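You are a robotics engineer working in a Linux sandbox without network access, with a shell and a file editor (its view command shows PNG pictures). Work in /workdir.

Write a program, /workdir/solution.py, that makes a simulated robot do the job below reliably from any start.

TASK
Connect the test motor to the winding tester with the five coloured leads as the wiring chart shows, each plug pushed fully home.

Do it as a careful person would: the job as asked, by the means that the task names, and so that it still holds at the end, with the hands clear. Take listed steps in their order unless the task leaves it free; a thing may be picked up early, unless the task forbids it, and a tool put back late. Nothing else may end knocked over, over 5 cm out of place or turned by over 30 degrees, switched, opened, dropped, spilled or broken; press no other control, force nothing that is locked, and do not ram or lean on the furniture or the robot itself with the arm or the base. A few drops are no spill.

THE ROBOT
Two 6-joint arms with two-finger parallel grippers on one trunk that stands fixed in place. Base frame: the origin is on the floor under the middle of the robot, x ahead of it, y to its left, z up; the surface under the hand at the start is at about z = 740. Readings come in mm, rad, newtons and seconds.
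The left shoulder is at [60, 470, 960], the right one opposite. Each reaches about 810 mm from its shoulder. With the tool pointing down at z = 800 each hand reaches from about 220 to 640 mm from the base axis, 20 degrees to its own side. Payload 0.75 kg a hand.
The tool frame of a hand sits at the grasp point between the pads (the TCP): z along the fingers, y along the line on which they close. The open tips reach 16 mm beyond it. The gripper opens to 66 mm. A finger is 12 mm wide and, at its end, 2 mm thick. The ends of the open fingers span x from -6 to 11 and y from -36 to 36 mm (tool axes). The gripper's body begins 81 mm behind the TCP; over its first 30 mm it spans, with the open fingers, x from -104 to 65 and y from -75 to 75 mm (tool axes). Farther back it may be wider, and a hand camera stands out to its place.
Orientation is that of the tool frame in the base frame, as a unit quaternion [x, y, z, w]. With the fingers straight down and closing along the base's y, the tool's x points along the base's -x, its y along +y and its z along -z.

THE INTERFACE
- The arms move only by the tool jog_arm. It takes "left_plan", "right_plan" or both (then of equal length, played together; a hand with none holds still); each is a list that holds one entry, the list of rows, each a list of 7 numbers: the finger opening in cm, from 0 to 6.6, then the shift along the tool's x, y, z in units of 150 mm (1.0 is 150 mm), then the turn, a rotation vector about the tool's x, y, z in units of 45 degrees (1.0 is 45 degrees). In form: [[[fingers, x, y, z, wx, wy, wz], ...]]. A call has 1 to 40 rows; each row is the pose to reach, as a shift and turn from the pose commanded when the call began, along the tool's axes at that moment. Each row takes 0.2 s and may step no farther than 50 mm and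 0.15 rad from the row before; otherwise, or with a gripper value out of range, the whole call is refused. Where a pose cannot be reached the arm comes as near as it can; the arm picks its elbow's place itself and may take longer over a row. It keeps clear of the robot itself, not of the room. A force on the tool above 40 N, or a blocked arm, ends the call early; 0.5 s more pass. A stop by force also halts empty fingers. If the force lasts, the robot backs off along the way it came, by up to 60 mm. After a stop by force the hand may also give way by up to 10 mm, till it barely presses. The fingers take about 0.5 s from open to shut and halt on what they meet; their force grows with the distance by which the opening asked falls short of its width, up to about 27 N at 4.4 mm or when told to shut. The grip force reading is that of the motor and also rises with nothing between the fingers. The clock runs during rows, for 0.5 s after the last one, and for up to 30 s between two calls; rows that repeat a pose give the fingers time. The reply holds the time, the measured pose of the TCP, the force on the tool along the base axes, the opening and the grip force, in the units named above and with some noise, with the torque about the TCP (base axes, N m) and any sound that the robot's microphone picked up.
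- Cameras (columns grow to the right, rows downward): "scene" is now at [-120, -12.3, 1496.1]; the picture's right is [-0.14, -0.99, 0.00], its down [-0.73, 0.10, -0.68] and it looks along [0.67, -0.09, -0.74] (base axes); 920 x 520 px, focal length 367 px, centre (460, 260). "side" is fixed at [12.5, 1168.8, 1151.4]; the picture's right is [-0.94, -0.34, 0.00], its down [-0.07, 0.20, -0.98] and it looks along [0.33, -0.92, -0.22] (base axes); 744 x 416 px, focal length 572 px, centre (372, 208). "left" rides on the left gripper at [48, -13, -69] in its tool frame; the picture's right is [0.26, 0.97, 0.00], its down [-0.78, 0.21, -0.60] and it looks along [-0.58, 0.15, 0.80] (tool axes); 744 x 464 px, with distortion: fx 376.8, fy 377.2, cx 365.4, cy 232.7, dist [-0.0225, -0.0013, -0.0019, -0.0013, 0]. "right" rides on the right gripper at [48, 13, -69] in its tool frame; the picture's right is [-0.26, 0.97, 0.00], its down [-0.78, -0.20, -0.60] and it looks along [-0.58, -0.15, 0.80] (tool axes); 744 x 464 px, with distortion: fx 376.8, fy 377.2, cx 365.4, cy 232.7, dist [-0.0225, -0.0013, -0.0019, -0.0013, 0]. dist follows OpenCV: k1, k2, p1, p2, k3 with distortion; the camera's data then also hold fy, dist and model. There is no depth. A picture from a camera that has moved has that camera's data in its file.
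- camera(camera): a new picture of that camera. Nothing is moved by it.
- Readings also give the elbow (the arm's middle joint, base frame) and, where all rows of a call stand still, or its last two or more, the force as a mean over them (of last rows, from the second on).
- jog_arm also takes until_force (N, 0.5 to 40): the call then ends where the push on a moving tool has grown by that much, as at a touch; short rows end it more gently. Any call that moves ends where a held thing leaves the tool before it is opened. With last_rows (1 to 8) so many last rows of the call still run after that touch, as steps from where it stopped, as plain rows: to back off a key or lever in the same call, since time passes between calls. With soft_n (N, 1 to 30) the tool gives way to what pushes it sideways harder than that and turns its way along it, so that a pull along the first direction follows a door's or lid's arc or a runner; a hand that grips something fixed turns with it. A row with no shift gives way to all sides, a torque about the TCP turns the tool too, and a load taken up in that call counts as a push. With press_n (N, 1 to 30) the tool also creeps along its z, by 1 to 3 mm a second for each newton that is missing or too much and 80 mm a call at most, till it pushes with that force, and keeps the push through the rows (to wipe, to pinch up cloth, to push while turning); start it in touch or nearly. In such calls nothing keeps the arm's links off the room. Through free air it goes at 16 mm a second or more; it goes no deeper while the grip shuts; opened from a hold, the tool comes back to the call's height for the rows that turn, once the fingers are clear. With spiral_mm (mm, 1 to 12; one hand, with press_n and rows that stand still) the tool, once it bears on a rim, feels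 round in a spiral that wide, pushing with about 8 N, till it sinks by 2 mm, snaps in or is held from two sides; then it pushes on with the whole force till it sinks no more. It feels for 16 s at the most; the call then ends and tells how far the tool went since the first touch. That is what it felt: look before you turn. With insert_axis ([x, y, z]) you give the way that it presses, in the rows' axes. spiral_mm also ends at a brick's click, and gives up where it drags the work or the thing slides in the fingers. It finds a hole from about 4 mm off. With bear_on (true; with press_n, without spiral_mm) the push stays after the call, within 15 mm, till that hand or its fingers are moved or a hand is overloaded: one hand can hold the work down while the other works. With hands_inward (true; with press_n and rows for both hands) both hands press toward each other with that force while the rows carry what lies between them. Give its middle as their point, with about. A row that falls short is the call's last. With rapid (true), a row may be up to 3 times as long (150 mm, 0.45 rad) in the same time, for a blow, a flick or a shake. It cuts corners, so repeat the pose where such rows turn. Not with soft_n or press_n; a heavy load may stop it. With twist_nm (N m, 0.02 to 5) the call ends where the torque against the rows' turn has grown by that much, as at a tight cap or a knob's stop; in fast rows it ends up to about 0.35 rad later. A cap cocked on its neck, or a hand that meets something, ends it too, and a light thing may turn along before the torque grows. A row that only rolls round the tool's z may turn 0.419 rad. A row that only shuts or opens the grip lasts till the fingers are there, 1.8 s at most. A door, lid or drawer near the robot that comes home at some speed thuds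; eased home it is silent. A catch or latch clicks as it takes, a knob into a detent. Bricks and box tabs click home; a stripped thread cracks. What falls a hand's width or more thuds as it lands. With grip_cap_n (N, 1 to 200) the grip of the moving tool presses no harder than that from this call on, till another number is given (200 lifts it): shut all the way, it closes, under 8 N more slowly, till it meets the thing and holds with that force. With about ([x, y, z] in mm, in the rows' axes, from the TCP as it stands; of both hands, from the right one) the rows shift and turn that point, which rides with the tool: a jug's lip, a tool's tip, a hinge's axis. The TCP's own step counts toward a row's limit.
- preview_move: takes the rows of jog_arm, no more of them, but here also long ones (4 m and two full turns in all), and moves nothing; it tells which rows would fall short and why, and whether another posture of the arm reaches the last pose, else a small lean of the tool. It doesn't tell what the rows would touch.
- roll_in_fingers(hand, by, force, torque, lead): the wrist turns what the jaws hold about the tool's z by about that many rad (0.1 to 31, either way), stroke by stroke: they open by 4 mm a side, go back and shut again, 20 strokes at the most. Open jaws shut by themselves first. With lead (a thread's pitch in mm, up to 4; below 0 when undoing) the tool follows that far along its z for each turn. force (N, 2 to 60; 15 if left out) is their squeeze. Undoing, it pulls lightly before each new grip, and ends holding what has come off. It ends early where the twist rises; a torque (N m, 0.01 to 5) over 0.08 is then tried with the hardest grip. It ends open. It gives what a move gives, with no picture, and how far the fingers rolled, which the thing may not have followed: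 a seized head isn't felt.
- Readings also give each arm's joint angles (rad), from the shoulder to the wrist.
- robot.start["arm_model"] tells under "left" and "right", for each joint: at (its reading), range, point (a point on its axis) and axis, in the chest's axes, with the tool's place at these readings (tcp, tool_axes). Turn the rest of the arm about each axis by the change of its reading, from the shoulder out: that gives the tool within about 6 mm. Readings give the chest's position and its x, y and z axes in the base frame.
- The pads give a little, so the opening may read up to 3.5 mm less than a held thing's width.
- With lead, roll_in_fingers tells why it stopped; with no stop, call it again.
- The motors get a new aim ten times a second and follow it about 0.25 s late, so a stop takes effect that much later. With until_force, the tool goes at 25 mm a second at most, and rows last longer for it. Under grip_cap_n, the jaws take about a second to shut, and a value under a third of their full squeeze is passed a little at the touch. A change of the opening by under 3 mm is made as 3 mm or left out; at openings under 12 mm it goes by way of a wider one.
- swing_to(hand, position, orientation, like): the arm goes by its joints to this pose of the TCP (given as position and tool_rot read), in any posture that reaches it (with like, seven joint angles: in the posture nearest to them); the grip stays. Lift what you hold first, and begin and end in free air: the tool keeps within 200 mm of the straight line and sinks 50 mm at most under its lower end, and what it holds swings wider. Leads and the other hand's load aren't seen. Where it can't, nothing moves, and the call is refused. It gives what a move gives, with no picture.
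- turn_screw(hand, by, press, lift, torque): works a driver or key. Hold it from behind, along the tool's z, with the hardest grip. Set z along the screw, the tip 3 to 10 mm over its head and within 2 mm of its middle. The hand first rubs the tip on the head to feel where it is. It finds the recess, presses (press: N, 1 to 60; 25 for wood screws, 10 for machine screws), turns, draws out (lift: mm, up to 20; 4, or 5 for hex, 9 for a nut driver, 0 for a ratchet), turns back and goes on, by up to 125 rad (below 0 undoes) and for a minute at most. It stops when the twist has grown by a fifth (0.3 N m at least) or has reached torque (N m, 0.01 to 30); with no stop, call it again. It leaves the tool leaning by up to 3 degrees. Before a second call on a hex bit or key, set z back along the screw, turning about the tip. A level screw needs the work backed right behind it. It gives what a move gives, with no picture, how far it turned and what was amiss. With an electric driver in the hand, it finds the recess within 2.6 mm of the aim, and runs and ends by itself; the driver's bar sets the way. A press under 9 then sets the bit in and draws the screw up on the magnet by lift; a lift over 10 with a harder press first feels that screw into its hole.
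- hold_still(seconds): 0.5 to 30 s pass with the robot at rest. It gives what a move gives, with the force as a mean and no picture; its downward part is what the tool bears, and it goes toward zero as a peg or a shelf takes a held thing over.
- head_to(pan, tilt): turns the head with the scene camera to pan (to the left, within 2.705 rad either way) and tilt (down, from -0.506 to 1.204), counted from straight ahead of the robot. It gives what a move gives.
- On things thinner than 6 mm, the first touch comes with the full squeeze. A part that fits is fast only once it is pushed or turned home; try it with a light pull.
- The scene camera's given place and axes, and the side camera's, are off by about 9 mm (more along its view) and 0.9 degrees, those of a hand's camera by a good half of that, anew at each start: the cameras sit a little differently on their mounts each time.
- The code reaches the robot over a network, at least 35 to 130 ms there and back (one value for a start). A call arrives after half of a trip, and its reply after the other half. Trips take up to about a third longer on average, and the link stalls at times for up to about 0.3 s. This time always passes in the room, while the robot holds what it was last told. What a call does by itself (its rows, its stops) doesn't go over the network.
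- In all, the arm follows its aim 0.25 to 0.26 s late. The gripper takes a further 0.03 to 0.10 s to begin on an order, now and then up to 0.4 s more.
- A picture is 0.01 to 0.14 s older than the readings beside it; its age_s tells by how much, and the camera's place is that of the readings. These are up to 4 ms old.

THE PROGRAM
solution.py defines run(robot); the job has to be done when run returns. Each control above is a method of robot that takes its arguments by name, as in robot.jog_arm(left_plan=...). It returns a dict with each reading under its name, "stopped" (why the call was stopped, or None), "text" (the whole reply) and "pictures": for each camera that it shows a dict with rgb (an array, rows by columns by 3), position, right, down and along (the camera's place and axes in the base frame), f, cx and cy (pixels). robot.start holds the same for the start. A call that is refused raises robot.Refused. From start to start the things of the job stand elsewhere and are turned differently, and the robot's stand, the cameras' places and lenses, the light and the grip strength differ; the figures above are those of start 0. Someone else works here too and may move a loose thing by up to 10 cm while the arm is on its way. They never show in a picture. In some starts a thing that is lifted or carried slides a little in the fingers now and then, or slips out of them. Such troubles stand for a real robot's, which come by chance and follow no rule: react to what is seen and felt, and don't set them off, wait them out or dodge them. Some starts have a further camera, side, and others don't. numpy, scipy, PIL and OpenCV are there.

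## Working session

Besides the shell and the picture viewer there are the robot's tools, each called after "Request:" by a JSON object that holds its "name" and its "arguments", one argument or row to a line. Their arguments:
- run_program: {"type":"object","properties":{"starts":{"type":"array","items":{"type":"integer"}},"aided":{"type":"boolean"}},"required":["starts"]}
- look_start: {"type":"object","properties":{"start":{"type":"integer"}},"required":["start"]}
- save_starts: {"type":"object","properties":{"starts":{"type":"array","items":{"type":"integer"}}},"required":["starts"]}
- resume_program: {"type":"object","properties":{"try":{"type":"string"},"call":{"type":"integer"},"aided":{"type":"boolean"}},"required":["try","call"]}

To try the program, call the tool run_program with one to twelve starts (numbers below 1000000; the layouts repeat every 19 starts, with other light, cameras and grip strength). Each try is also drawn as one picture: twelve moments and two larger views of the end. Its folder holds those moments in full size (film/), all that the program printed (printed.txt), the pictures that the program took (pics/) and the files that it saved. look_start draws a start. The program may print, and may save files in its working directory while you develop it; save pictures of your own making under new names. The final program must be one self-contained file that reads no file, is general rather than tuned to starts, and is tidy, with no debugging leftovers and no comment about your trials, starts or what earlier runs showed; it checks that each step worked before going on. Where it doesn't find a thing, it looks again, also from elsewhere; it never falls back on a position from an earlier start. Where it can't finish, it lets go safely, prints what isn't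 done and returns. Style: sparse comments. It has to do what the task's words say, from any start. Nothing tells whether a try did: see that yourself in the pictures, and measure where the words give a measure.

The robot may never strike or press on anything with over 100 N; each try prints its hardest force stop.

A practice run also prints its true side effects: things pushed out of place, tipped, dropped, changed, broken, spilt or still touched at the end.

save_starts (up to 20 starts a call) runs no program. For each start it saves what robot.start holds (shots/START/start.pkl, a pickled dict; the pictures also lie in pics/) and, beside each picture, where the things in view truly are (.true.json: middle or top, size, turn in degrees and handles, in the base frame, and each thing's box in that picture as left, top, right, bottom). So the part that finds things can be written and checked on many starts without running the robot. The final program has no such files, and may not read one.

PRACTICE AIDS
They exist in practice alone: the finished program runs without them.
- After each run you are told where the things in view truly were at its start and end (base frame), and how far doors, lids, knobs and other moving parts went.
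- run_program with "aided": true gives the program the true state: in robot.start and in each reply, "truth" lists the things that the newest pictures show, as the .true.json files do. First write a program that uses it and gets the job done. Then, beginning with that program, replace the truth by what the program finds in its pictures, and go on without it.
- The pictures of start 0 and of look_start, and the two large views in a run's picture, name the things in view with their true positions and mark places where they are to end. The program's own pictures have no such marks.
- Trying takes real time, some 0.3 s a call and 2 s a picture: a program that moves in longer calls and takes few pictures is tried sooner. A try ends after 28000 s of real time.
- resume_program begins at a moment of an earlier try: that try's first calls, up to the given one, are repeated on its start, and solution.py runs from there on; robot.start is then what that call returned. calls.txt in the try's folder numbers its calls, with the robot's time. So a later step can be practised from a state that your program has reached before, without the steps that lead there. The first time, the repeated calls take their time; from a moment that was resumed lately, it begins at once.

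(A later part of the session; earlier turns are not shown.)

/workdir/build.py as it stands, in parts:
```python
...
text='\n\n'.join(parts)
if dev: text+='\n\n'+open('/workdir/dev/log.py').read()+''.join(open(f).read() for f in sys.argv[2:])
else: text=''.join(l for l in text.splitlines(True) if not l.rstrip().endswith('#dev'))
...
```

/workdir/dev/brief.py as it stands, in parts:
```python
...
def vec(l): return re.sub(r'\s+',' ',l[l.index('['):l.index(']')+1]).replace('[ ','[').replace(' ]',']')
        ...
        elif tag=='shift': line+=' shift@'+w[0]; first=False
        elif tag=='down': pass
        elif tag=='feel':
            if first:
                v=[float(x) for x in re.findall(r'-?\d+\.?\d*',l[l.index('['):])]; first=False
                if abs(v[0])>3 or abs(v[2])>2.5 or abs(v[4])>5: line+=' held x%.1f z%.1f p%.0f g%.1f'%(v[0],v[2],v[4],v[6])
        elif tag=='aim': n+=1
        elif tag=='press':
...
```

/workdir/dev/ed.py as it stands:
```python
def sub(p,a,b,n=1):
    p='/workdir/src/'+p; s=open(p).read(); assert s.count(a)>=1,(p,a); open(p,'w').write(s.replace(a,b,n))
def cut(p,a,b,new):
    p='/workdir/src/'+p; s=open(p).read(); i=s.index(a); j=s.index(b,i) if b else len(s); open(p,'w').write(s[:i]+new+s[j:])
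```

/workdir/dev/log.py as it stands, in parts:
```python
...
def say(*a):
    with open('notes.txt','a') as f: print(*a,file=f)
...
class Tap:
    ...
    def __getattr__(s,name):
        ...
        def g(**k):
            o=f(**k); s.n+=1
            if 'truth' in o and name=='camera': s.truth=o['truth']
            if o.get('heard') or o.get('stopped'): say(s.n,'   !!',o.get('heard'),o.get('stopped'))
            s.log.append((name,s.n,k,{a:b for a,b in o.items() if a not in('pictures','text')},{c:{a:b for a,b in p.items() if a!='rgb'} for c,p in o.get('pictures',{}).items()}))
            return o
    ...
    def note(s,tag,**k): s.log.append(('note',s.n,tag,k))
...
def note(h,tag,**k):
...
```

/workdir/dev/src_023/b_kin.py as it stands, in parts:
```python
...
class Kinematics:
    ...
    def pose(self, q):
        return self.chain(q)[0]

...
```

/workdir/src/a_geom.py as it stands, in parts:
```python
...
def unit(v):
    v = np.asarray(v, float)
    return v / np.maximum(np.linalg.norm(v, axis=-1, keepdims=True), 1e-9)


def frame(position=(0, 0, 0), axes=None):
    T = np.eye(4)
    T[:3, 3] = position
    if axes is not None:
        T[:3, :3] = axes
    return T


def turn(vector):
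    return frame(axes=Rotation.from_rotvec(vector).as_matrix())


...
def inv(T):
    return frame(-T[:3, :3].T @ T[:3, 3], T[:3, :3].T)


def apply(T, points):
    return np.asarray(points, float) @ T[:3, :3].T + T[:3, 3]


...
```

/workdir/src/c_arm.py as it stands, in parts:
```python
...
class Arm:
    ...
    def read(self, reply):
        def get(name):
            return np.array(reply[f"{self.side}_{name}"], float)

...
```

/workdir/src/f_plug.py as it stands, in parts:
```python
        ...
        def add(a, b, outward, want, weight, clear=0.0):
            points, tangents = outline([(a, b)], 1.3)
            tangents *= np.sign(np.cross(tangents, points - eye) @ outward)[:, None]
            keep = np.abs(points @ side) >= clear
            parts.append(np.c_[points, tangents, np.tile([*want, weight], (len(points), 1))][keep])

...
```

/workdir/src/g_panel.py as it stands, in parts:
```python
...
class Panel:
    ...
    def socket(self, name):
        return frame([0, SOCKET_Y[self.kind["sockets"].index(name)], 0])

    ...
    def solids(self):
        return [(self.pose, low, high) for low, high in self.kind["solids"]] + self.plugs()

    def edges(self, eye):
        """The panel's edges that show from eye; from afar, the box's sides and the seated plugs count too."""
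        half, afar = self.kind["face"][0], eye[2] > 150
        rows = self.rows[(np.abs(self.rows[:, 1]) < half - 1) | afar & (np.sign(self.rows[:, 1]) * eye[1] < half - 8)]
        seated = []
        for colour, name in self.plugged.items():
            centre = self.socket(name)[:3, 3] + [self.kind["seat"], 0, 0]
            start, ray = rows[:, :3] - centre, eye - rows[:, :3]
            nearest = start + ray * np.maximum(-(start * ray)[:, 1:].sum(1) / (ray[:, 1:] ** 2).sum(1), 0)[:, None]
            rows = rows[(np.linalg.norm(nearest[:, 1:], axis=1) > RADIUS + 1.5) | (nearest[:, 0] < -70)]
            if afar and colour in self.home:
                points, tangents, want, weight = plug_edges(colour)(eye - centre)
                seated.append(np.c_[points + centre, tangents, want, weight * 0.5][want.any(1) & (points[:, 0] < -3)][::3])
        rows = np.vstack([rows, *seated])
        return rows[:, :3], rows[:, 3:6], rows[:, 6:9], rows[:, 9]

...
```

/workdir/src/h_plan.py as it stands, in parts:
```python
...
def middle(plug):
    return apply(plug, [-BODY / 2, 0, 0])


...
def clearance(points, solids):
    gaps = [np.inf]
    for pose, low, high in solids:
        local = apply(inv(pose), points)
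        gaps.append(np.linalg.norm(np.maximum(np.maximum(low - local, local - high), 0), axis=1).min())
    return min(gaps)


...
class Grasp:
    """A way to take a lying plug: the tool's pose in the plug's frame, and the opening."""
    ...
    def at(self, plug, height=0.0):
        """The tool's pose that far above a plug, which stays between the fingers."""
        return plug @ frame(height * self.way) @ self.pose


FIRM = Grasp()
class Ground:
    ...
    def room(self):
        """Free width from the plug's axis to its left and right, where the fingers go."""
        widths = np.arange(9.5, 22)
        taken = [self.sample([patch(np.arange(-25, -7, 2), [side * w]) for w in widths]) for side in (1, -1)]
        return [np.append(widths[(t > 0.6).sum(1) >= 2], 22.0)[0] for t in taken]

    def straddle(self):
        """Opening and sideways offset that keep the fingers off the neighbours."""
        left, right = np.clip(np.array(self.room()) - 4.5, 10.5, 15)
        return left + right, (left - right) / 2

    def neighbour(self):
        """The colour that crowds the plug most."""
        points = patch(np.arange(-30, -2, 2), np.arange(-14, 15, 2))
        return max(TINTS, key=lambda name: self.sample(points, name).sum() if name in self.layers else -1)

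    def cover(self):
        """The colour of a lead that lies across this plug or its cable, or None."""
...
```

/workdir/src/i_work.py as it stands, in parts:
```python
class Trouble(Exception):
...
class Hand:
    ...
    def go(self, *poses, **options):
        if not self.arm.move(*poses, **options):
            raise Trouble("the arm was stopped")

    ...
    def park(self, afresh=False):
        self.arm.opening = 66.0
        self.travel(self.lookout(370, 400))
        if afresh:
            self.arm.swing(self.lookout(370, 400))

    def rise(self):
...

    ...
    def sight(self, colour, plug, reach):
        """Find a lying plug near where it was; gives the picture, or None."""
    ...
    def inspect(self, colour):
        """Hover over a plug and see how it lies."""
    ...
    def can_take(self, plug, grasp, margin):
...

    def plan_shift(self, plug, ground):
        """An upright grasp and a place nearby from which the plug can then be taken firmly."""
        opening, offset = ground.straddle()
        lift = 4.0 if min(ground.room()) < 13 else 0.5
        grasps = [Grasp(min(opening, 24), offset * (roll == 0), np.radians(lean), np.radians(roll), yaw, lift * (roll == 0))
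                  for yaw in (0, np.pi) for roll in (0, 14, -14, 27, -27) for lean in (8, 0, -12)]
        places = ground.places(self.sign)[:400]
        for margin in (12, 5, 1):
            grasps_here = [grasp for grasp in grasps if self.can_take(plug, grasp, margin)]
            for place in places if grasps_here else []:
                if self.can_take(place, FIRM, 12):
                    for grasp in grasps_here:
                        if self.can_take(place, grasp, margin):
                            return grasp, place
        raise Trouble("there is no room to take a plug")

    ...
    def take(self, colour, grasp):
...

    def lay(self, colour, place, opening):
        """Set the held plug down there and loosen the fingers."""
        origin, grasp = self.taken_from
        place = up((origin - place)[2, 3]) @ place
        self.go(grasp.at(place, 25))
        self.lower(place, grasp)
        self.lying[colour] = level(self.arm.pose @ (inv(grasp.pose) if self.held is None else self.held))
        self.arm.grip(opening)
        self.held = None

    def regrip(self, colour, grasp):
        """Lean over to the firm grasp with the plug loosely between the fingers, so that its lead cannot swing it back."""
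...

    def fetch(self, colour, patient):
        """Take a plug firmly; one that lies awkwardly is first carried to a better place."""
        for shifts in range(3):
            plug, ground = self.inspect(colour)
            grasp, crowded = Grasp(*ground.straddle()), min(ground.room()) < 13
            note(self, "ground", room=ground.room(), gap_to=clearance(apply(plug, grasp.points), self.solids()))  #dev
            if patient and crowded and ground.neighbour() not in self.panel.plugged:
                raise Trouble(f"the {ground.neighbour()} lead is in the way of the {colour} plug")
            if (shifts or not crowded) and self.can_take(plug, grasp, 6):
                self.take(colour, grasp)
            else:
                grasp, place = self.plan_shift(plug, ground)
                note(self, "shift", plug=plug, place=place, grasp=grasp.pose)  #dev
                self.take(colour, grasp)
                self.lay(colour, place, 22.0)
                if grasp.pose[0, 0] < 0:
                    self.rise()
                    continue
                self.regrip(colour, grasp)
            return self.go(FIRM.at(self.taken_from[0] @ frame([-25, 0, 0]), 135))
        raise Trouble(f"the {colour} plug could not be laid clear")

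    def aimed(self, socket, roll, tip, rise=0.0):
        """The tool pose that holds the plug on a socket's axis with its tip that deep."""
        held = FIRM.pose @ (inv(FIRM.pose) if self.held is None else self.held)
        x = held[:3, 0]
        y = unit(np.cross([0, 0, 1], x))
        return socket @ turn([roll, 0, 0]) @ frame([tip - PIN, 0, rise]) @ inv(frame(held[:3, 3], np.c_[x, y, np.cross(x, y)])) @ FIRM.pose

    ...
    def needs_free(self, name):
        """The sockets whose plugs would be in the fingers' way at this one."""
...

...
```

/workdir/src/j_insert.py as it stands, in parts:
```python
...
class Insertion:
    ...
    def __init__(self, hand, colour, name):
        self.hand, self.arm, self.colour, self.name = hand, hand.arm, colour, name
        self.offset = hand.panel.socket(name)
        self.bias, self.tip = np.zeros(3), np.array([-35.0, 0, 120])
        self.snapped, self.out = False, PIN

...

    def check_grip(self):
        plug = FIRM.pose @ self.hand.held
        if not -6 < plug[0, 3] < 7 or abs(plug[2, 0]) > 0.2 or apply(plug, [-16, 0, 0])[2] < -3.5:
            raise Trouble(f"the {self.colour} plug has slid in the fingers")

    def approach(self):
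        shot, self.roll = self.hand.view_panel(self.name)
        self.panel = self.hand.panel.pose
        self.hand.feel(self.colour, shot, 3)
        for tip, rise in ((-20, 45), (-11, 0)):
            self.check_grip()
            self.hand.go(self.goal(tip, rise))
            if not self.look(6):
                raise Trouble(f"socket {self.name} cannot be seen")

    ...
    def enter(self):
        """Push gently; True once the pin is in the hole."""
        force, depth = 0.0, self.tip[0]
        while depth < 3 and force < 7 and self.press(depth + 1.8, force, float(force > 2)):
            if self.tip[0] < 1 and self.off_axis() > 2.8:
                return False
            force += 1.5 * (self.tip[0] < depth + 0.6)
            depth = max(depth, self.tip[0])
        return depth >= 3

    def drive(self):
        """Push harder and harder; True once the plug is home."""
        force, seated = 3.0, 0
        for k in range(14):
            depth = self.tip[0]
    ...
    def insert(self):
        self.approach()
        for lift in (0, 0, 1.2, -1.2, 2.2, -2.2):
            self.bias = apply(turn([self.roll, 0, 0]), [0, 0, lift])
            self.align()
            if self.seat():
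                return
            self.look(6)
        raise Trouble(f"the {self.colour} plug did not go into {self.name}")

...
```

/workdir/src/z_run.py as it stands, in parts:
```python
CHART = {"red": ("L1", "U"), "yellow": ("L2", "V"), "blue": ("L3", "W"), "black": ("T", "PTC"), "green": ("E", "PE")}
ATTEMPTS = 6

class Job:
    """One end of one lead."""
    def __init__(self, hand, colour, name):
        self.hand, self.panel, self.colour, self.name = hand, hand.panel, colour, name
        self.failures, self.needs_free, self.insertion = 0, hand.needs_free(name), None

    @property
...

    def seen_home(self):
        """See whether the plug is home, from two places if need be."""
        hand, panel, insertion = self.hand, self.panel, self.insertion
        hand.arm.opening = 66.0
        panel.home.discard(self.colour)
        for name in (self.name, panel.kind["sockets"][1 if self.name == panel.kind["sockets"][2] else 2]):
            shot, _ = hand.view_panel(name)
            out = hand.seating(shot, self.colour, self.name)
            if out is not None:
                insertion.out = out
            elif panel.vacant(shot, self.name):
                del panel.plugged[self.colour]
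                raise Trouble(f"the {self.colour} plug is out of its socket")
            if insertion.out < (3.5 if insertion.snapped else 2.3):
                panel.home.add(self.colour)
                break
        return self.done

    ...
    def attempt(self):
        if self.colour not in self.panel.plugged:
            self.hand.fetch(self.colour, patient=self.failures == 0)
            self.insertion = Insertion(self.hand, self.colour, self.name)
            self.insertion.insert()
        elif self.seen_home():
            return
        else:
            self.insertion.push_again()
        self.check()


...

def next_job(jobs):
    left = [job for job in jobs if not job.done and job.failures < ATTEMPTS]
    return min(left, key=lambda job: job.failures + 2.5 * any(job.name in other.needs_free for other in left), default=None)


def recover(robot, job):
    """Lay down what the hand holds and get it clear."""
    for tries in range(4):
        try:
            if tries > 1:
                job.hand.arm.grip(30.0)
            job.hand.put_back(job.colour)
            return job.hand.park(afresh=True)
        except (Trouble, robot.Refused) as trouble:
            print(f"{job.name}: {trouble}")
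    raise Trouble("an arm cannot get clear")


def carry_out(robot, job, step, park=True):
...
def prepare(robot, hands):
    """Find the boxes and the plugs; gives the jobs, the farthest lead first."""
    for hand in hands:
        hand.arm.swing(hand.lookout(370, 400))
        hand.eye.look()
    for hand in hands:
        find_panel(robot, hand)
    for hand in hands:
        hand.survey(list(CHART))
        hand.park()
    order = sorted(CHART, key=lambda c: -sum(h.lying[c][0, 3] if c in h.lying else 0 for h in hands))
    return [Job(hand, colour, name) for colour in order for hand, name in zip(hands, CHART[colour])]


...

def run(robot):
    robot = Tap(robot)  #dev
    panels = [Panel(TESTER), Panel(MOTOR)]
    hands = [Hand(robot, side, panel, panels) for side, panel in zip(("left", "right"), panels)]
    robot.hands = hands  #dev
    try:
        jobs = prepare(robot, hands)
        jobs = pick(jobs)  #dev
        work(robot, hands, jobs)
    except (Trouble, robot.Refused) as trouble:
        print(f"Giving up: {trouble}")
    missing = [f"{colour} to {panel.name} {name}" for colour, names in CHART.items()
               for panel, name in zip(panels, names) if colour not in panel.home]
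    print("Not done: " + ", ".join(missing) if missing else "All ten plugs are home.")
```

```bash
cd /workdir && ls shots/6 shots/6/pics runs | head -80 && cat dev/c1.py dev/lib.py dev/show.py && cd dev && python - <<'E'
import cv2,numpy as np,glob
ims=[]
for k in range(19):
    f=glob.glob(f'/workdir/shots/{k}/pics/*scene.png')[0]
    im=cv2.imread(f)[130:420,220:660]
    im=cv2.resize(im,None,fx=0.9,fy=0.9,interpolation=cv2.INTER_AREA)
    cv2.putText(im,str(k),(5,20),0,0.7,(255,255,255),2)
    ims.append(im)
ims.append(ims[0]*0)
cv2.imwrite('/workdir/view/a.png',np.vstack([np.hstack(ims[i:i+4]) for i in range(0,20,4)]))
E
```

```text
runs:
002_start0
003_start0
004_start0
005_start0
005_start4
005_start9
006_start0
007_start0
008_start0
009_start0
009_start4
010_start1
010_start10
010_start2
010_start3
010_start5
010_start6
010_start7
010_start8
010_start9
011_start0
012_start0
013_start0
014_start0
015_start0
016_start0
017_start0
018_start0
019_start0
020_start0
021_start13
021_start16
022_start13
022_start16
023_start0
023_start1
023_start2
023_start4
024_start2
024_start4
024_start6
024_start9
025_start2
026_start2

shots/6:
pics
start.pkl

shots/6/pics:
000_left.json
000_left.png
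000_left.true.json
000_right.json
000_right.png
000_right.true.json
000_scene.json
000_scene.png
000_scene.true.json
000_side.json
000_side.png
000_side.true.json
from lib import *
ims=[];lab=[]
for run in runs_of(*sys.argv[1:]):
    st,L=pickle.load(open(f'/workdir/runs/{run}/log.pkl','rb')); out=[]
    for e in L:
        if e[0]=='note' and e[2]=='ground' and e[1]<650:
            sh,N=shot_at(run,e[1]); c=N['sight']['colour']; G=Ground(sh,c,N['ground']['lying'][c]); k=G.cover()
            if k:
                out.append((e[1],c,k)); 
                if len(ims)<12: ims.append(bgr(sh)[40:464:1,220:520][::2,::2].repeat(1,0)); lab.append(f'{e[1]} {c[:3]}<{k[:3]}')
    print(run,out)
montage([cv2.resize(i,None,fx=1.5,fy=1.5) for i in ims],6,'/workdir/view/a.png',lab)
import sys,glob
sys.path.insert(0,'/workdir/dev')
from tools import *
from am import ARM_MODEL
def note(*a,**k): pass
for f in sorted(glob.glob('/workdir/src/[a-z]_*.py')): exec(open(f).read())
def rz(a): return Rot.from_rotvec([0,0,a]).as_matrix()
def ry(a): return Rot.from_rotvec([0,a,0]).as_matrix()
def rx(a): return Rot.from_rotvec([a,0,0]).as_matrix()
def flip(h,p,r=0):
    h,p,r=np.radians([h,p,r]); return rz(h)@rx(r)@ry(-p)@np.diag([1.,-1,-1])
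KIN={s:Kinematics(ARM_MODEL[s],frame([0,0,960])) for s in('left','right')}
def start(n): return pickle.load(open(f'/workdir/shots/{n}/start.pkl','rb'))
def truths(n):
    out={}
    for f in glob.glob(f'/workdir/shots/{n}/pics/*.true.json'):
        d=json.load(open(f)); d=d if isinstance(d,list) else d.get('things',d)
        for t in d:
            c=t.get('centre'); 
            if c is not None: out[(t['name'],tuple(np.round(c,-1)))]=t
    return list(out.values())
def load(run):
    """list of dicts: camera pictures with the note that follows them"""
    st,L=pickle.load(open(f'/workdir/runs/{run}/log.pkl','rb'))
    files=[f for f in sorted(glob.glob(f'/workdir/runs/{run}/pics/*.png'),key=lambda f:int(f.split('/')[-1].split('_')[0])) if not f.split('/')[-1].startswith('000_')]
    out=[]; last=st
    for k,e in enumerate(L):
        if e[0]=='camera':
            cam=e[2]['camera']; d=dict(e[4][cam]); f=files[len(out)]; assert f.endswith(cam+'.png'),(f,cam)
            d.update(file=f,cam=cam,truth=e[3].get('truth'),reading=last,n=e[1])
            if k+1<len(L) and L[k+1][0]=='note': d.update(tag=L[k+1][2],**L[k+1][3])
            out.append(d)
        elif e[0]!='note': last=e[3]
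    return st,L,out
def rgb(d): return cv2.imread(d['file'])[...,::-1]
def shot_of(d): return Shot(dict(d,rgb=rgb(d)))
class FakeArm:
    def __init__(s,side): s.side=side; s.sign=1 if side=='left' else -1
def hand_shots(run):
    st,L,P=load(run); eyes={s:Eye(FakeArm(s)) for s in('left','right')}
    for p in P:
        if p['cam'] in eyes:
            e=eyes[p['cam']]; r=p['reading']; c=p['cam']
            e.arm.pose=p.get('pose',frame(r[c+'_position'],Rot.from_quat(r[c+'_tool_rot']).as_matrix())); e.arm.gap=r[c+'_finger_gap']
            yield p,e,e.adopt(dict(p,rgb=rgb(p)))
def runs_of(*pre): return sorted([f.split('/')[-1] for q in pre for f in glob.glob(f'/workdir/runs/{q}_start*')],key=lambda s:int(s.split('start')[1]))
def bgr(shot,g=0.7): return np.ascontiguousarray((255*(np.clip(shot.image[...,::-1],0,255)/255)**g).astype(np.uint8))
def draw_fit(im,shot,fit,s=1,o=(0,0)):
    uv=shot.project(apply(fit.pose,fit.points))
    for p,g in zip(uv,fit.good):
        cv2.circle(im,tuple(np.round(((p-o+.5)*s-.5)*16).astype(int)),14,(0,255,255) if g else (0,0,255),-1,cv2.LINE_AA,4)
    return im
def zoom(shot,c,w,h,s,fit=None,g=0.7):
    x=int(np.clip(c[0]-w//2,0,shot.width-w)); y=int(np.clip(c[1]-h//2,0,shot.height-h))
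    im=cv2.resize(bgr(shot,g)[y:y+h,x:x+w],None,fx=s,fy=s,interpolation=cv2.INTER_CUBIC)
    for f in (fit if isinstance(fit,list) else [fit]):
        if f is not None and hasattr(f,'points'): draw_fit(im,shot,f,s,(x,y))
    return im

def shot_at(run,n,_c={}):
    """hand shot of call n with the notes made on it"""
    if run not in _c: _c[run]=pickle.load(open(f'/workdir/runs/{run}/log.pkl','rb'))
    st,L=_c[run]
    cams=[e for e in L if e[0]=='camera']; k=[e[1] for e in cams].index(n); cam=cams[k][2]['camera']
    files=[f for f in sorted(glob.glob(f'/workdir/runs/{run}/pics/*.png'),key=lambda f:int(f.split('/')[-1].split('_')[0])) if not f.split('/')[-1].startswith('000_')]
    files=files[-len(cams):]
    d=dict(cams[k][4][cam],rgb=cv2.imread(files[k])[...,::-1]); N={e[2]:e[3] for e in L if e[0]=='note' and e[1]==n}; N['truth']=cams[k][3].get('truth')
    if cam=='scene' or len(N)<2: return Shot(d),N
    s=[v for t,v in N.items() if t!='truth'][0]; e=Eye(FakeArm(cam)); e.arm.pose,e.arm.gap,e.mount,e.share=s['pose'],s['gap'],s['mount'],1
    return e.adopt(d),N
def overlay(sh,N,kind=None):
    im=bgr(sh,.8)
    for tag,v in N.items():
        if tag!='truth' and v.get('fit'):
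            Pn=Panel(TESTER if v['side']=='left' else MOTOR); Pn.plugged=v['home']; m=plug_edges(v['colour']) if tag in('sight','feel','check') else Pn.edges
            P=m(inv(v['fit']['pose'])[:3,3])[0]
            for p in sh.project(apply(v['fit']['pose'],P)): cv2.circle(im,tuple(np.round(p*16).astype(int)),10,(0,255,255),-1,cv2.LINE_AA,4)
    return im
"""python dev/show.py RUN cols scale n n n ..."""
from lib import *
run,cols,scale=sys.argv[1],int(sys.argv[2]),float(sys.argv[3]); ims=[]; lab=[]
for n in sys.argv[4:]:
    r=run
    if ':' in n: r,n=n.split(':')
    L=pickle.load(open(f'/workdir/runs/{r}/log.pkl','rb'))[1]; n=min((e[1] for e in L if e[0]=='camera'),key=lambda k:abs(k-int(n))); lab.append(str(n))
    sh,N=shot_at(r,int(n)); ims.append(cv2.resize(overlay(sh,N),None,fx=scale,fy=scale,interpolation=cv2.INTER_AREA if scale<1 else cv2.INTER_CUBIC))
montage(ims,cols,'/workdir/view/a.png',lab)
```

View /workdir/view/a.png

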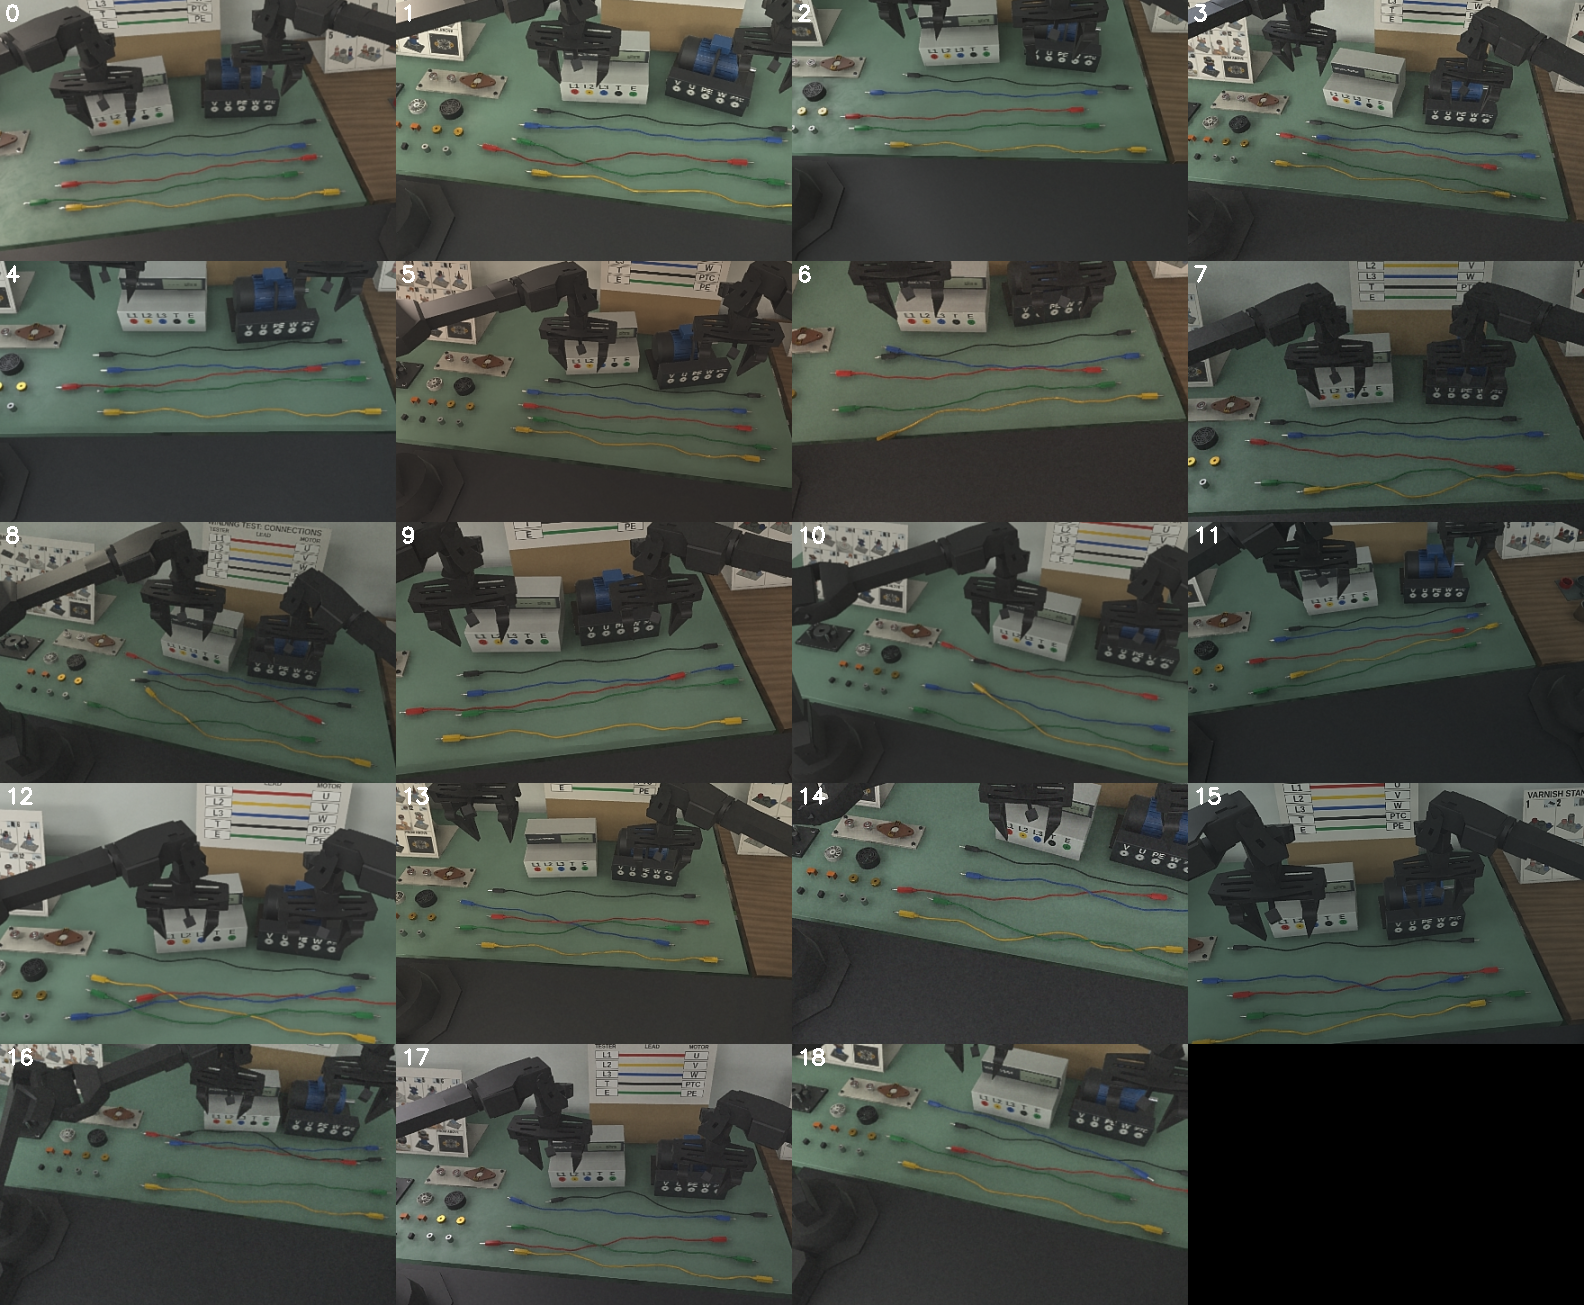

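```bash
cd /workdir/dev && cat b1.py && python b1.py 024 | head -70
```

```text
from lib import *
for pre in sys.argv[1:]:
  for run in runs_of(pre):
    st,L=pickle.load(open(f'/workdir/runs/{run}/log.pkl','rb')); cur=None; res={'left':[],'right':[]}
    def flush():
        if cur and cur['tips']:
            T=np.array(cur['tips']); inn=T[(T[:,0]>2.5)&(T[:,0]<12)]; stall=[round(b[0],1) for a,b in zip(T,T[1:]) if b[0]<2.5 and abs(b[0]-a[0])<0.25 and b[0]>-3]
            res[cur['side']].append('%s %s%s'%(cur['name'],'(%.1f %.1f)'%tuple(np.median(inn[:,1:],0)) if len(inn) else '-',' stall%.1f'%np.median(stall) if len(stall)>1 else ''))
    for e in L:
        if e[0]!='note': continue
        if e[2]=='job': flush(); cur=dict(name=e[3]['name'],side=e[3]['side'],tips=[])
        if e[2]=='aim': cur['tips'].append(e[3]['tip'])
    flush()
    for s in res: print(run[1:3],run[9:],s[0],' '.join(res[s]))
24 2 l L3 (-0.1 -0.3) L1 (-0.0 -0.3) E - stall-1.7
24 2 r W (0.1 0.3) stall-0.5 U (0.1 -0.3) PE (0.3 -1.0) stall-0.3 V (0.0 0.2)
24 4 l T (0.2 0.1) L3 (0.1 0.8) stall0.5 L1 (0.0 -0.3) E (0.1 -1.9) L2 (-0.2 -1.0)
24 4 r W (0.0 -0.5) U (0.1 -1.6) PE (0.0 -0.2) V (-0.1 0.6) stall-0.2 PTC (-0.1 1.1)
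24 6 l L1 (-0.0 -0.7) E (-0.1 -0.1) stall-1.0 L3 (0.0 -0.4)
24 6 r W (0.0 -0.7) U (0.1 -1.2) PE (0.0 0.2) PTC (-0.2 -0.3)
24 9 l L3 (-0.0 -0.8) L1 (0.2 -1.9) E (-0.0 -0.2) L2 (0.2 -2.1) T (0.3 -3.3)
24 9 r PTC (-0.1 0.5) W (-0.0 0.2) U (0.0 -0.4) PE (-0.0 0.2) V (-0.0 0.0) stall0.1
```

```bash
cd /workdir/dev && cp -r ../src src_026 && python - <<'E'
from ed import *
sub('g_panel.py','eye[2] > 150','eye[2] > 175')

# grip check in Hand
cut('j_insert.py','    def check_grip(self):','    def approach(self):','')
sub('j_insert.py','self.check_grip()','self.hand.check_grip(self.colour)',5)
sub('i_work.py','    def lay(self, colour, place, opening):','''    def check_grip(self, colour):
        plug = FIRM.pose @ self.held
        if not -6 < plug[0, 3] < 7 or abs(plug[2, 0]) > 0.2 or apply(plug, [-16, 0, 0])[2] < -3.5:
            raise Trouble(f"the {colour} plug has slid in the fingers")

    def lay(self, colour, place, opening):''')

# contact correction
sub('j_insert.py','''            depth = max(depth, self.tip[0])
        return depth >= 3
''','''            depth = max(depth, self.tip[0])
        if depth < 3:
            # The tip is on the panel's face, so any depth that it seems to have is an error along the line of sight.
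            ray = unit(self.tip - (inv(self.panel @ self.offset) @ self.arm.pose @ self.hand.eye.mount)[:3, 3])
            self.felt = ray * [0, 1, 1] * np.clip(0.7 * depth / max(ray[0], 0.25), -3.5, 3.5)
        return depth >= 3
''')
sub('j_insert.py','''        self.bias, self.tip = np.zeros(3), np.array([-35.0, 0, 120])''','''        self.bias, self.felt, self.tip = np.zeros(3), np.zeros(3), np.array([-35.0, 0, 120])''')
sub('j_insert.py','''        for lift in (0, 0, 1.2, -1.2, 2.2, -2.2):
            self.bias = apply(turn([self.roll, 0, 0]), [0, 0, lift])''','''        for lift in (0, None, -1.5, 1.5, -3, 3):
            self.bias = self.felt if lift is None else apply(turn([self.roll, 0, 0]), [0, 0, lift])
            note(self.hand, "bias", bias=self.bias)  #dev''')

# scheduler
cut('i_work.py','    def fetch(self','    def aimed(','''    def fetch(self, colour):
        """Take a plug firmly; one that lies awkwardly is first carried to a better place."""
        for shifts in range(3):
            plug, ground = self.inspect(colour)
            grasp, crowded = Grasp(*ground.straddle()), ground.crowded()
            note(self, "ground", room=ground.room(), gap_to=clearance(apply(plug, grasp.points), self.solids()))  #dev
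            if (shifts or not crowded) and self.can_take(plug, grasp, 6):
                self.take(colour, grasp)
            else:
                grasp, place = self.plan_shift(plug, ground)
                note(self, "shift", plug=plug, place=place, grasp=grasp.pose)  #dev
                self.take(colour, grasp)
                self.lay(colour, place, 22.0)
                if grasp.pose[0, 0] < 0:
                    self.rise()
                    continue
                self.regrip(colour, grasp)
            self.check_grip(colour)
            return self.go(FIRM.at(self.taken_from[0] @ frame([-25, 0, 0]), 135))
        raise Trouble(f"the {colour} plug could not be laid clear")

''')
sub('i_work.py','lift = 4.0 if min(ground.room()) < 13 else 0.5','lift = 4.0 if ground.crowded() else 0.5')
sub('h_plan.py','''    def straddle(self):''','''    def crowded(self):
        return min(self.room()) < 13

    def straddle(self):''')
sub('z_run.py','ATTEMPTS = 6','ATTEMPTS = 8')
sub('z_run.py','''        self.failures, self.needs_free, self.insertion = 0, hand.needs_free(name), None
''','''        self.failures, self.insertion = 0, None
        self.needs_free, self.in_way = hand.needs_free(name), Counter()
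''')
sub('z_run.py','''    def seen_home(self):''','''    def size_up(self):
        """See which other leads lie in the way of the plug."""
        ground = self.hand.inspect(self.colour)[1]
        self.in_way = Counter({ground.cover(): 3}) + Counter({ground.neighbour(): 1.5 * ground.crowded()})
        note(self.hand, "size", way=dict(self.in_way))  #dev

    def harm(self, later):
        """How much it hinders the work to do this job before another one on the same panel."""
        harm = 10 * (self.name in later.needs_free) + 4 * max(0, self.failures // 2 - later.failures // 2)
        if later.colour in self.hand.lying:
            ahead, aside, _ = apply(inv(self.panel.pose @ self.panel.socket(self.name)), middle(self.hand.lying[later.colour]))
            harm += self.in_way[later.colour] + (ahead > -170 and abs(aside) < 45)
        return harm

    def seen_home(self):''')
sub('z_run.py','self.hand.fetch(self.colour, patient=self.failures == 0)','self.hand.fetch(self.colour)')
cut('z_run.py','def next_job(jobs):','def recover(','''def next_job(jobs):
    """The job to do now: the earliest in the list, half-done leads first, unless another order does less harm."""
    begun = {job.colour for job in jobs if job.done}
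    left = sorted((job for job in jobs if not job.done and job.failures < ATTEMPTS),
                  key=lambda job: (job.failures // 2, job.colour not in begun))
    firsts = []
    for hand in {job.hand for job in left}:
        orders = permutations([job for job in left if job.hand is hand])
        firsts.append(min(orders, key=lambda order: sum(a.harm(b) for a, b in combinations(order, 2)))[0])
    return min(firsts, key=left.index, default=None)


''')
sub('z_run.py','''    """Find the boxes and the plugs; gives the jobs, the farthest lead first."""''','''    """Find the boxes and the plugs; gives the jobs in the order that keeps the waiting plugs on the bench and uncovered."""''')
cut('z_run.py','    order = sorted(CHART','def run(robot)','''    jobs = [Job(hand, colour, name) for colour in CHART for hand, name in zip(hands, CHART[colour])]

    def ahead(hand, colour):
        return hand.lying[colour][0, 3] if colour in hand.lying else 380.0

    def rank(job):
        lead = np.mean([ahead(hand, job.colour) for hand in hands])
        return -lead if lead > 400 else lead, ahead(job.hand, job.colour)

    return sorted(jobs, key=rank)


def work(robot, hands, jobs):
    sized_up = set()
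    while job := next_job(jobs):
        if job not in sized_up and job.colour not in job.panel.plugged:
            sized_up.add(job)
            carry_out(robot, job, job.size_up)
            continue
        sized_up.clear()
        carry_out(robot, job, job.attempt)
        if next_job(jobs) is None:
            for hand in hands:
                for job in jobs:
                    if job.hand is hand and job.done:
                        carry_out(robot, job, job.check, park=False)
                hand.park()


''')
E
cd /workdir && python - <<'E'
s=open('dev/log.py').read()
s=s.replace("""            s.log.append((name""","""            if 'out of reach' in o.get('text',''): say(s.n,'   !!','short',None)
            s.log.append((name""")
open('dev/log.py','w').write(s)
s=open('dev/brief.py').read()
s=s.replace("""        elif tag=='down': pass""","""        elif tag=='down': pass
        elif tag=='size':
            if '{}' not in l: line+=' way'+l[l.index('{'):].strip().replace("'",'').replace(' ','')
            else: line=''
        elif tag=='bias':
            if float(max(map(abs,map(float,re.findall(r'-?\\d+\\.?\\d*',vec(l))))))>0: line+=' bias'+vec(l)""")
open('dev/brief.py','w').write(s)
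E
python build.py dev
```

```text
(no output)
```

```bash
cd /workdir && python - <<'E'
s=open('dev/brief.py').read()
s=s.replace("""            if '{}' not in l:""","""            l=l.replace('None: 3, ','').replace('None: 3','')
            if '{}' not in l:""")
open('dev/brief.py','w').write(s)
E
```

```text
(no output)
```

Request:
{"name": "run_program", "arguments": {
  "starts": [2,6,27,31,33,29]
}}

```text
start 2: the program ran to its end; ended at 765 s after 711 calls; force stops 0; side effects: none; picture: runs/027_start2/film.png
truly, at the start (base frame, mm): red test lead middle [362.0, 147.0, 743.0]; red plug middle [343.0, 467.0, 747.0], turned 3.0 degrees; red plug middle [382.0, -173.0, 747.0], turned 3.0 degrees; yellow test lead middle [257.0, -1.0, 743.0]; yellow plug middle [257.0, 320.0, 747.0], turned 0.0 degrees; yellow plug middle [257.0, -321.0, 747.0], turned 0.0 degrees; blue test lead middle [437.0, 100.0, 743.0]; blue plug middle [429.0, 420.0, 747.0], turned 1.0 degrees; blue plug middle [445.0, -220.0, 747.0], turned 1.0 degrees; black test lead middle [483.0, 5.0, 743.0]; black plug middle [500.0, 325.0, 747.0], turned -3.0 degrees; black plug middle [466.0, -315.0, 747.0], turned -3.0 degrees; green test lead middle [317.0, 110.0, 743.0]; green plug middle [306.0, 430.0, 747.0], turned 2.0 degrees; green plug middle [329.0, -210.0, 747.0], turned 2.0 degrees; winding tester middle [637.0, 184.0, 802.0], turned -85.0 degrees
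truly, at the end (base frame, mm): red test lead middle [380.0, 85.0, 756.0]; red plug middle [531.0, 255.0, 782.0], turned -85.0 degrees; red plug middle [530.0, -92.0, 782.0], turned 83.0 degrees; yellow test lead middle [374.0, 84.0, 757.0]; yellow plug middle [534.0, 215.0, 782.0], turned -85.0 degrees; yellow plug middle [535.0, -52.0, 782.0], turned 83.0 degrees; blue test lead middle [392.0, 30.0, 760.0]; blue plug middle [538.0, 176.0, 782.0], turned -85.0 degrees; blue plug middle [520.0, -171.0, 782.0], turned -97.0 degrees; black test lead middle [392.0, -29.0, 755.0]; black plug middle [541.0, 136.0, 782.0], turned -85.0 degrees; black plug middle [514.0, -211.0, 782.0], turned 84.0 degrees; green test lead middle [383.0, 31.0, 758.0]; green plug middle [545.0, 96.0, 782.0], turned -85.0 degrees; green plug middle [525.0, -131.0, 782.0], turned 83.0 degrees; thumb nut middle [355.0, 550.0, 747.0], turned -90.0 degrees
All ten plugs are home.

start 6: the program ran to its end; ended at 878 s after 795 calls; force stops 0; side effects: none; picture: runs/027_start6/film.png
truly, at the start (base frame, mm): red test lead middle [393.0, 68.0, 743.0]; red plug middle [411.0, 388.0, 747.0], turned -5.0 degrees; red plug middle [379.0, -252.0, 747.0], turned -3.0 degrees; yellow test lead middle [287.0, -50.0, 743.0]; yellow plug middle [225.0, 260.0, 747.0], turned 24.0 degrees; yellow plug middle [292.0, -370.0, 747.0], turned -3.0 degrees; blue test lead middle [419.0, -40.0, 743.0]; blue plug middle [481.0, 272.0, 748.0], turned -21.0 degrees; blue plug middle [416.0, -360.0, 747.0], turned 1.0 degrees; black test lead middle [478.0, -39.0, 743.0]; black plug middle [458.0, 281.0, 747.0], turned 4.0 degrees; black plug middle [497.0, -359.0, 747.0],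 turned 3.0 degrees; green test lead middle [320.0, 41.0, 743.0]; green plug middle [306.0, 359.0, 747.0], turned 2.0 degrees; green plug middle [332.0, -277.0, 747.0], turned 3.0 degrees; test motor middle [642.0, -159.0, 810.0], turned -84.0 degrees
truly, at the end (base frame, mm): red test lead middle [395.0, 24.0, 754.0]; red plug middle [531.0, 219.0, 782.0], turned -95.0 degrees; red plug middle [534.0, -130.0, 782.0], turned 96.0 degrees; yellow test lead middle [371.0, 43.0, 759.0]; yellow plug middle [528.0, 179.0, 782.0], turned -95.0 degrees; yellow plug middle [530.0, -90.0, 782.0], turned 96.0 degrees; blue test lead middle [390.0, -32.0, 755.0]; blue plug middle [524.0, 139.0, 782.0], turned -95.0 degrees; blue plug middle [542.0, -210.0, 782.0], turned 96.0 degrees; black test lead middle [397.0, -50.0, 755.0]; black plug middle [521.0, 99.0, 782.0], turned -95.0 degrees; black plug middle [546.0, -249.0, 782.0], turned 96.0 degrees; green test lead middle [371.0, -28.0, 757.0]; green plug middle [517.0, 59.0, 782.0], turned -95.0 degrees; green plug middle [538.0, -170.0, 782.0], turned 96.0 degrees; thumb nut middle [355.0, 500.0, 747.0], turned -90.0 degrees
L2: the yellow plug has slid in the fingers
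All ten plugs are home.

start 27: the program ran to its end; ended at 770 s after 708 calls; force stops 1, the hardest at 40 N; side effects: none; picture: runs/027_start27/film.png
truly, at the start (base frame, mm): red test lead middle [449.0, 174.0, 743.0]; red plug middle [502.0, 489.0, 747.0], turned -11.0 degrees; red plug middle [389.0, -139.0, 747.0], turned -14.0 degrees; yellow test lead middle [296.0, 60.0, 743.0]; yellow plug middle [372.0, 363.0, 747.0], turned -32.0 degrees; yellow plug middle [289.0, -259.0, 747.0], turned -2.0 degrees; blue test lead middle [484.0, 67.0, 743.0]; blue plug middle [446.0, 384.0, 747.0], turned 6.0 degrees; blue plug middle [521.0, -252.0, 747.0], turned 7.0 degrees; black test lead middle [425.0, 92.0, 743.0]; black plug middle [406.0, 411.0, 747.0], turned 9.0 degrees; black plug middle [459.0, -225.0, 747.0], turned 3.0 degrees; green test lead middle [302.0, 196.0, 743.0]; green plug middle [289.0, 513.0, 747.0], turned -2.0 degrees; green plug middle [323.0, -122.0, 747.0], turned 5.0 degrees; test motor middle [600.0, -28.0, 810.0], turned -88.0 degrees
truly, at the end (base frame, mm): red test lead middle [366.0, 174.0, 759.0]; red plug middle [513.0, 342.0, 782.0], turned 86.0 degrees; red plug middle [494.0, 9.0, 782.0], turned 92.0 degrees; yellow test lead middle [343.0, 164.0, 758.0]; yellow plug middle [509.0, 302.0, 782.0], turned -96.0 degrees; yellow plug middle [493.0, 49.0, 782.0], turned 92.0 degrees; blue test lead middle [367.0, 68.0, 755.0]; blue plug middle [505.0, 262.0, 782.0], turned -96.0 degrees; blue plug middle [496.0, -71.0, 782.0], turned 92.0 degrees; black test lead middle [356.0, 72.0, 756.0]; black plug middle [500.0, 223.0, 782.0], turned -96.0 degrees; black plug middle [498.0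, -111.0, 782.0], turned 92.0 degrees; green test lead middle [342.0, 120.0, 758.0]; green plug middle [496.0, 183.0, 782.0], turned -96.0 degrees; green plug middle [495.0, -31.0, 782.0], turned 92.0 degrees; varnish pot middle [390.0, -575.0, 767.0], turned -90.0 degrees
W: the arm was stopped
W: the blue plug has slid in the fingers
All ten plugs are home.

start 31: the program ran to its end; ended at 874 s after 778 calls; force stops 0; side effects: none; picture: runs/027_start31/film.png
truly, at the start (base frame, mm): red test lead middle [398.0, -108.0, 743.0]; red plug middle [367.0, 210.0, 747.0], turned 18.0 degrees; red plug middle [399.0, -429.0, 747.0], turned 1.0 degrees; yellow test lead middle [355.0, 20.0, 743.0]; yellow plug middle [415.0, 334.0, 747.0], turned -10.0 degrees; yellow plug middle [303.0, -296.0, 747.0], turned -9.0 degrees; blue test lead middle [374.0, 34.0, 744.0]; blue plug middle [309.0, 346.0, 747.0], turned 10.0 degrees; blue plug middle [430.0, -281.0, 747.0], turned 12.0 degrees; black test lead middle [486.0, -2.0, 743.0]; black plug middle [503.0, 318.0, 747.0], turned -3.0 degrees; black plug middle [469.0, -322.0, 747.0], turned -3.0 degrees; green test lead middle [342.0, 11.0, 744.0]; green plug middle [373.0, 322.0, 747.0], turned -17.0 degrees; green plug middle [361.0, -306.0, 747.0], turned -1.0 degrees; winding tester middle [613.0, 101.0, 802.0], turned -80.0 degrees
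truly, at the end (base frame, mm): red test lead middle [371.0, -31.0, 757.0]; red plug middle [501.0, 163.0, 782.0], turned -80.0 degrees; red plug middle [520.0, -127.0, 782.0], turned 84.0 degrees; yellow test lead middle [352.0, 8.0, 757.0]; yellow plug middle [508.0, 123.0, 782.0], turned -80.0 degrees; yellow plug middle [524.0, -87.0, 782.0], turned 84.0 degrees; blue test lead middle [362.0, -39.0, 757.0]; blue plug middle [515.0, 84.0, 782.0], turned -80.0 degrees; blue plug middle [512.0, -207.0, 782.0], turned 85.0 degrees; black test lead middle [381.0, -45.0, 757.0]; black plug middle [522.0, 45.0, 782.0], turned -81.0 degrees; black plug middle [508.0, -246.0, 782.0], turned 84.0 degrees; green test lead middle [366.0, -38.0, 760.0]; green plug middle [529.0, 5.0, 782.0], turned -80.0 degrees; green plug middle [516.0, -167.0, 782.0], turned 84.0 degrees; thumb nut middle [355.0, 450.0, 747.0], turned -90.0 degrees
T: the black plug is not in the fingers
T: the black plug is not in the fingers
T: the black plug is not in the fingers
T: the black plug is not where it was
All ten plugs are home.

start 33: the program ran to its end; ended at 839 s after 771 calls; force stops 0; side effects: none; picture: runs/027_start33/film.png
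truly, at the start (base frame, mm): red test lead middle [399.0, 58.0, 743.0]; red plug middle [348.0, 374.0, 747.0], turned 9.0 degrees; red plug middle [454.0, -257.0, 747.0], turned 3.0 degrees; yellow test lead middle [288.0, 29.0, 743.0]; yellow plug middle [282.0, 344.0, 747.0], turned 0.0 degrees; yellow plug middle [312.0, -286.0, 747.0], turned 7.0 degrees; blue test lead middle [432.0, -98.0, 744.0]; blue plug middle [427.0, 218.0, 747.0], turned 1.0 degrees; blue plug middle [436.0, -416.0, 747.0], turned 1.0 degrees; black test lead middle [494.0, -75.0, 743.0]; black plug middle [517.0, 245.0, 747.0], turned -4.0 degrees; black plug middle [472.0, -395.0, 747.0], turned -4.0 degrees; green test lead middle [296.0, -38.0, 745.0]; green plug middle [335.0, 277.0, 747.0], turned -3.0 degrees; green plug middle [266.0, -355.0, 747.0], turned -4.0 degrees; winding tester middle [637.0, 56.0, 802.0], turned -99.0 degrees
truly, at the end (base frame, mm): red test lead middle [395.0, 5.0, 756.0]; red plug middle [551.0, 150.0, 782.0], turned -99.0 degrees; red plug middle [528.0, -195.0, 782.0], turned 81.0 degrees; yellow test lead middle [382.0, 1.0, 757.0]; yellow plug middle [545.0, 111.0, 782.0], turned -99.0 degrees; yellow plug middle [534.0, -155.0, 782.0], turned 81.0 degrees; blue test lead middle [385.0, -93.0, 756.0]; blue plug middle [539.0, 71.0, 782.0], turned -99.0 degrees; blue plug middle [516.0, -274.0, 782.0], turned 84.0 degrees; black test lead middle [388.0, -111.0, 756.0]; black plug middle [533.0, 32.0, 782.0], turned -99.0 degrees; black plug middle [510.0, -313.0, 782.0], turned 82.0 degrees; green test lead middle [365.0, -89.0, 758.0]; green plug middle [527.0, -8.0, 782.0], turned -99.0 degrees; green plug middle [522.0, -234.0, 782.0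], turned 81.0 degrees; thumb nut middle [355.0, 450.0, 747.0], turned -90.0 degrees
PTC: the black plug is not in the fingers
PTC: the black plug is not where it was
PTC: the black plug is not where it was
PTC: the black plug is not where it was
All ten plugs are home.

start 29: the program ran to its end; ended at 884 s after 768 calls; force stops 0; side effects: none; picture: runs/027_start29/film.png
truly, at the start (base frame, mm): red test lead middle [468.0, 85.0, 743.0]; red plug middle [508.0, 401.0, 747.0], turned -10.0 degrees; red plug middle [457.0, -235.0, 747.0], turned -1.0 degrees; yellow test lead middle [292.0, -60.0, 744.0]; yellow plug middle [372.0, 246.0, 748.0], turned -25.0 degrees; yellow plug middle [283.0, -379.0, 747.0], turned 1.0 degrees; blue test lead middle [352.0, 62.0, 743.0]; blue plug middle [342.0, 382.0, 747.0], turned 2.0 degrees; blue plug middle [362.0, -258.0, 747.0], turned 2.0 degrees; black test lead middle [498.0, -42.0, 744.0]; black plug middle [467.0, 276.0, 747.0], turned 2.0 degrees; black plug middle [535.0, -360.0, 747.0], turned 6.0 degrees; green test lead middle [284.0, 66.0, 743.0]; green plug middle [264.0, 381.0, 747.0], turned 2.0 degrees; green plug middle [306.0, -251.0, 747.0], turned 5.0 degrees; winding tester middle [629.0, 126.0, 802.0], turned -96.0 degrees
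truly, at the end (base frame, mm): red test lead middle [414.0, 61.0, 757.0]; red plug middle [539.0, 217.0, 782.0], turned -97.0 degrees; red plug middle [544.0, -146.0, 782.0], turned 87.0 degrees; yellow test lead middle [388.0, 35.0, 755.0]; yellow plug middle [535.0, 177.0, 782.0], turned -96.0 degrees; yellow plug middle [546.0, -106.0, 782.0], turned 87.0 degrees; blue test lead middle [390.0, -38.0, 758.0]; blue plug middle [530.0, 137.0, 782.0], turned -96.0 degrees; blue plug middle [539.0, -226.0, 782.0], turned 87.0 degrees; black test lead middle [413.0, -54.0, 757.0]; black plug middle [526.0, 97.0, 782.0], turned -97.0 degrees; black plug middle [537.0, -266.0, 782.0], turned 85.0 degrees; green test lead middle [372.0, -47.0, 755.0]; green plug middle [522.0, 58.0, 782.0], turned -97.0 degrees; green plug middle [541.0, -186.0, 782.0], turned 87.0 degrees; thumb nut middle [355.0, 500.0, 747.0], turned -90.0 degrees
PTC: something kept the fingers from the black plug
PTC: something kept the fingers from the black plug
PTC: something kept the fingers from the black plug
PTC: something kept the fingers from the black plug
PTC: the black plug is not in the fingers
All ten plugs are home.
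```

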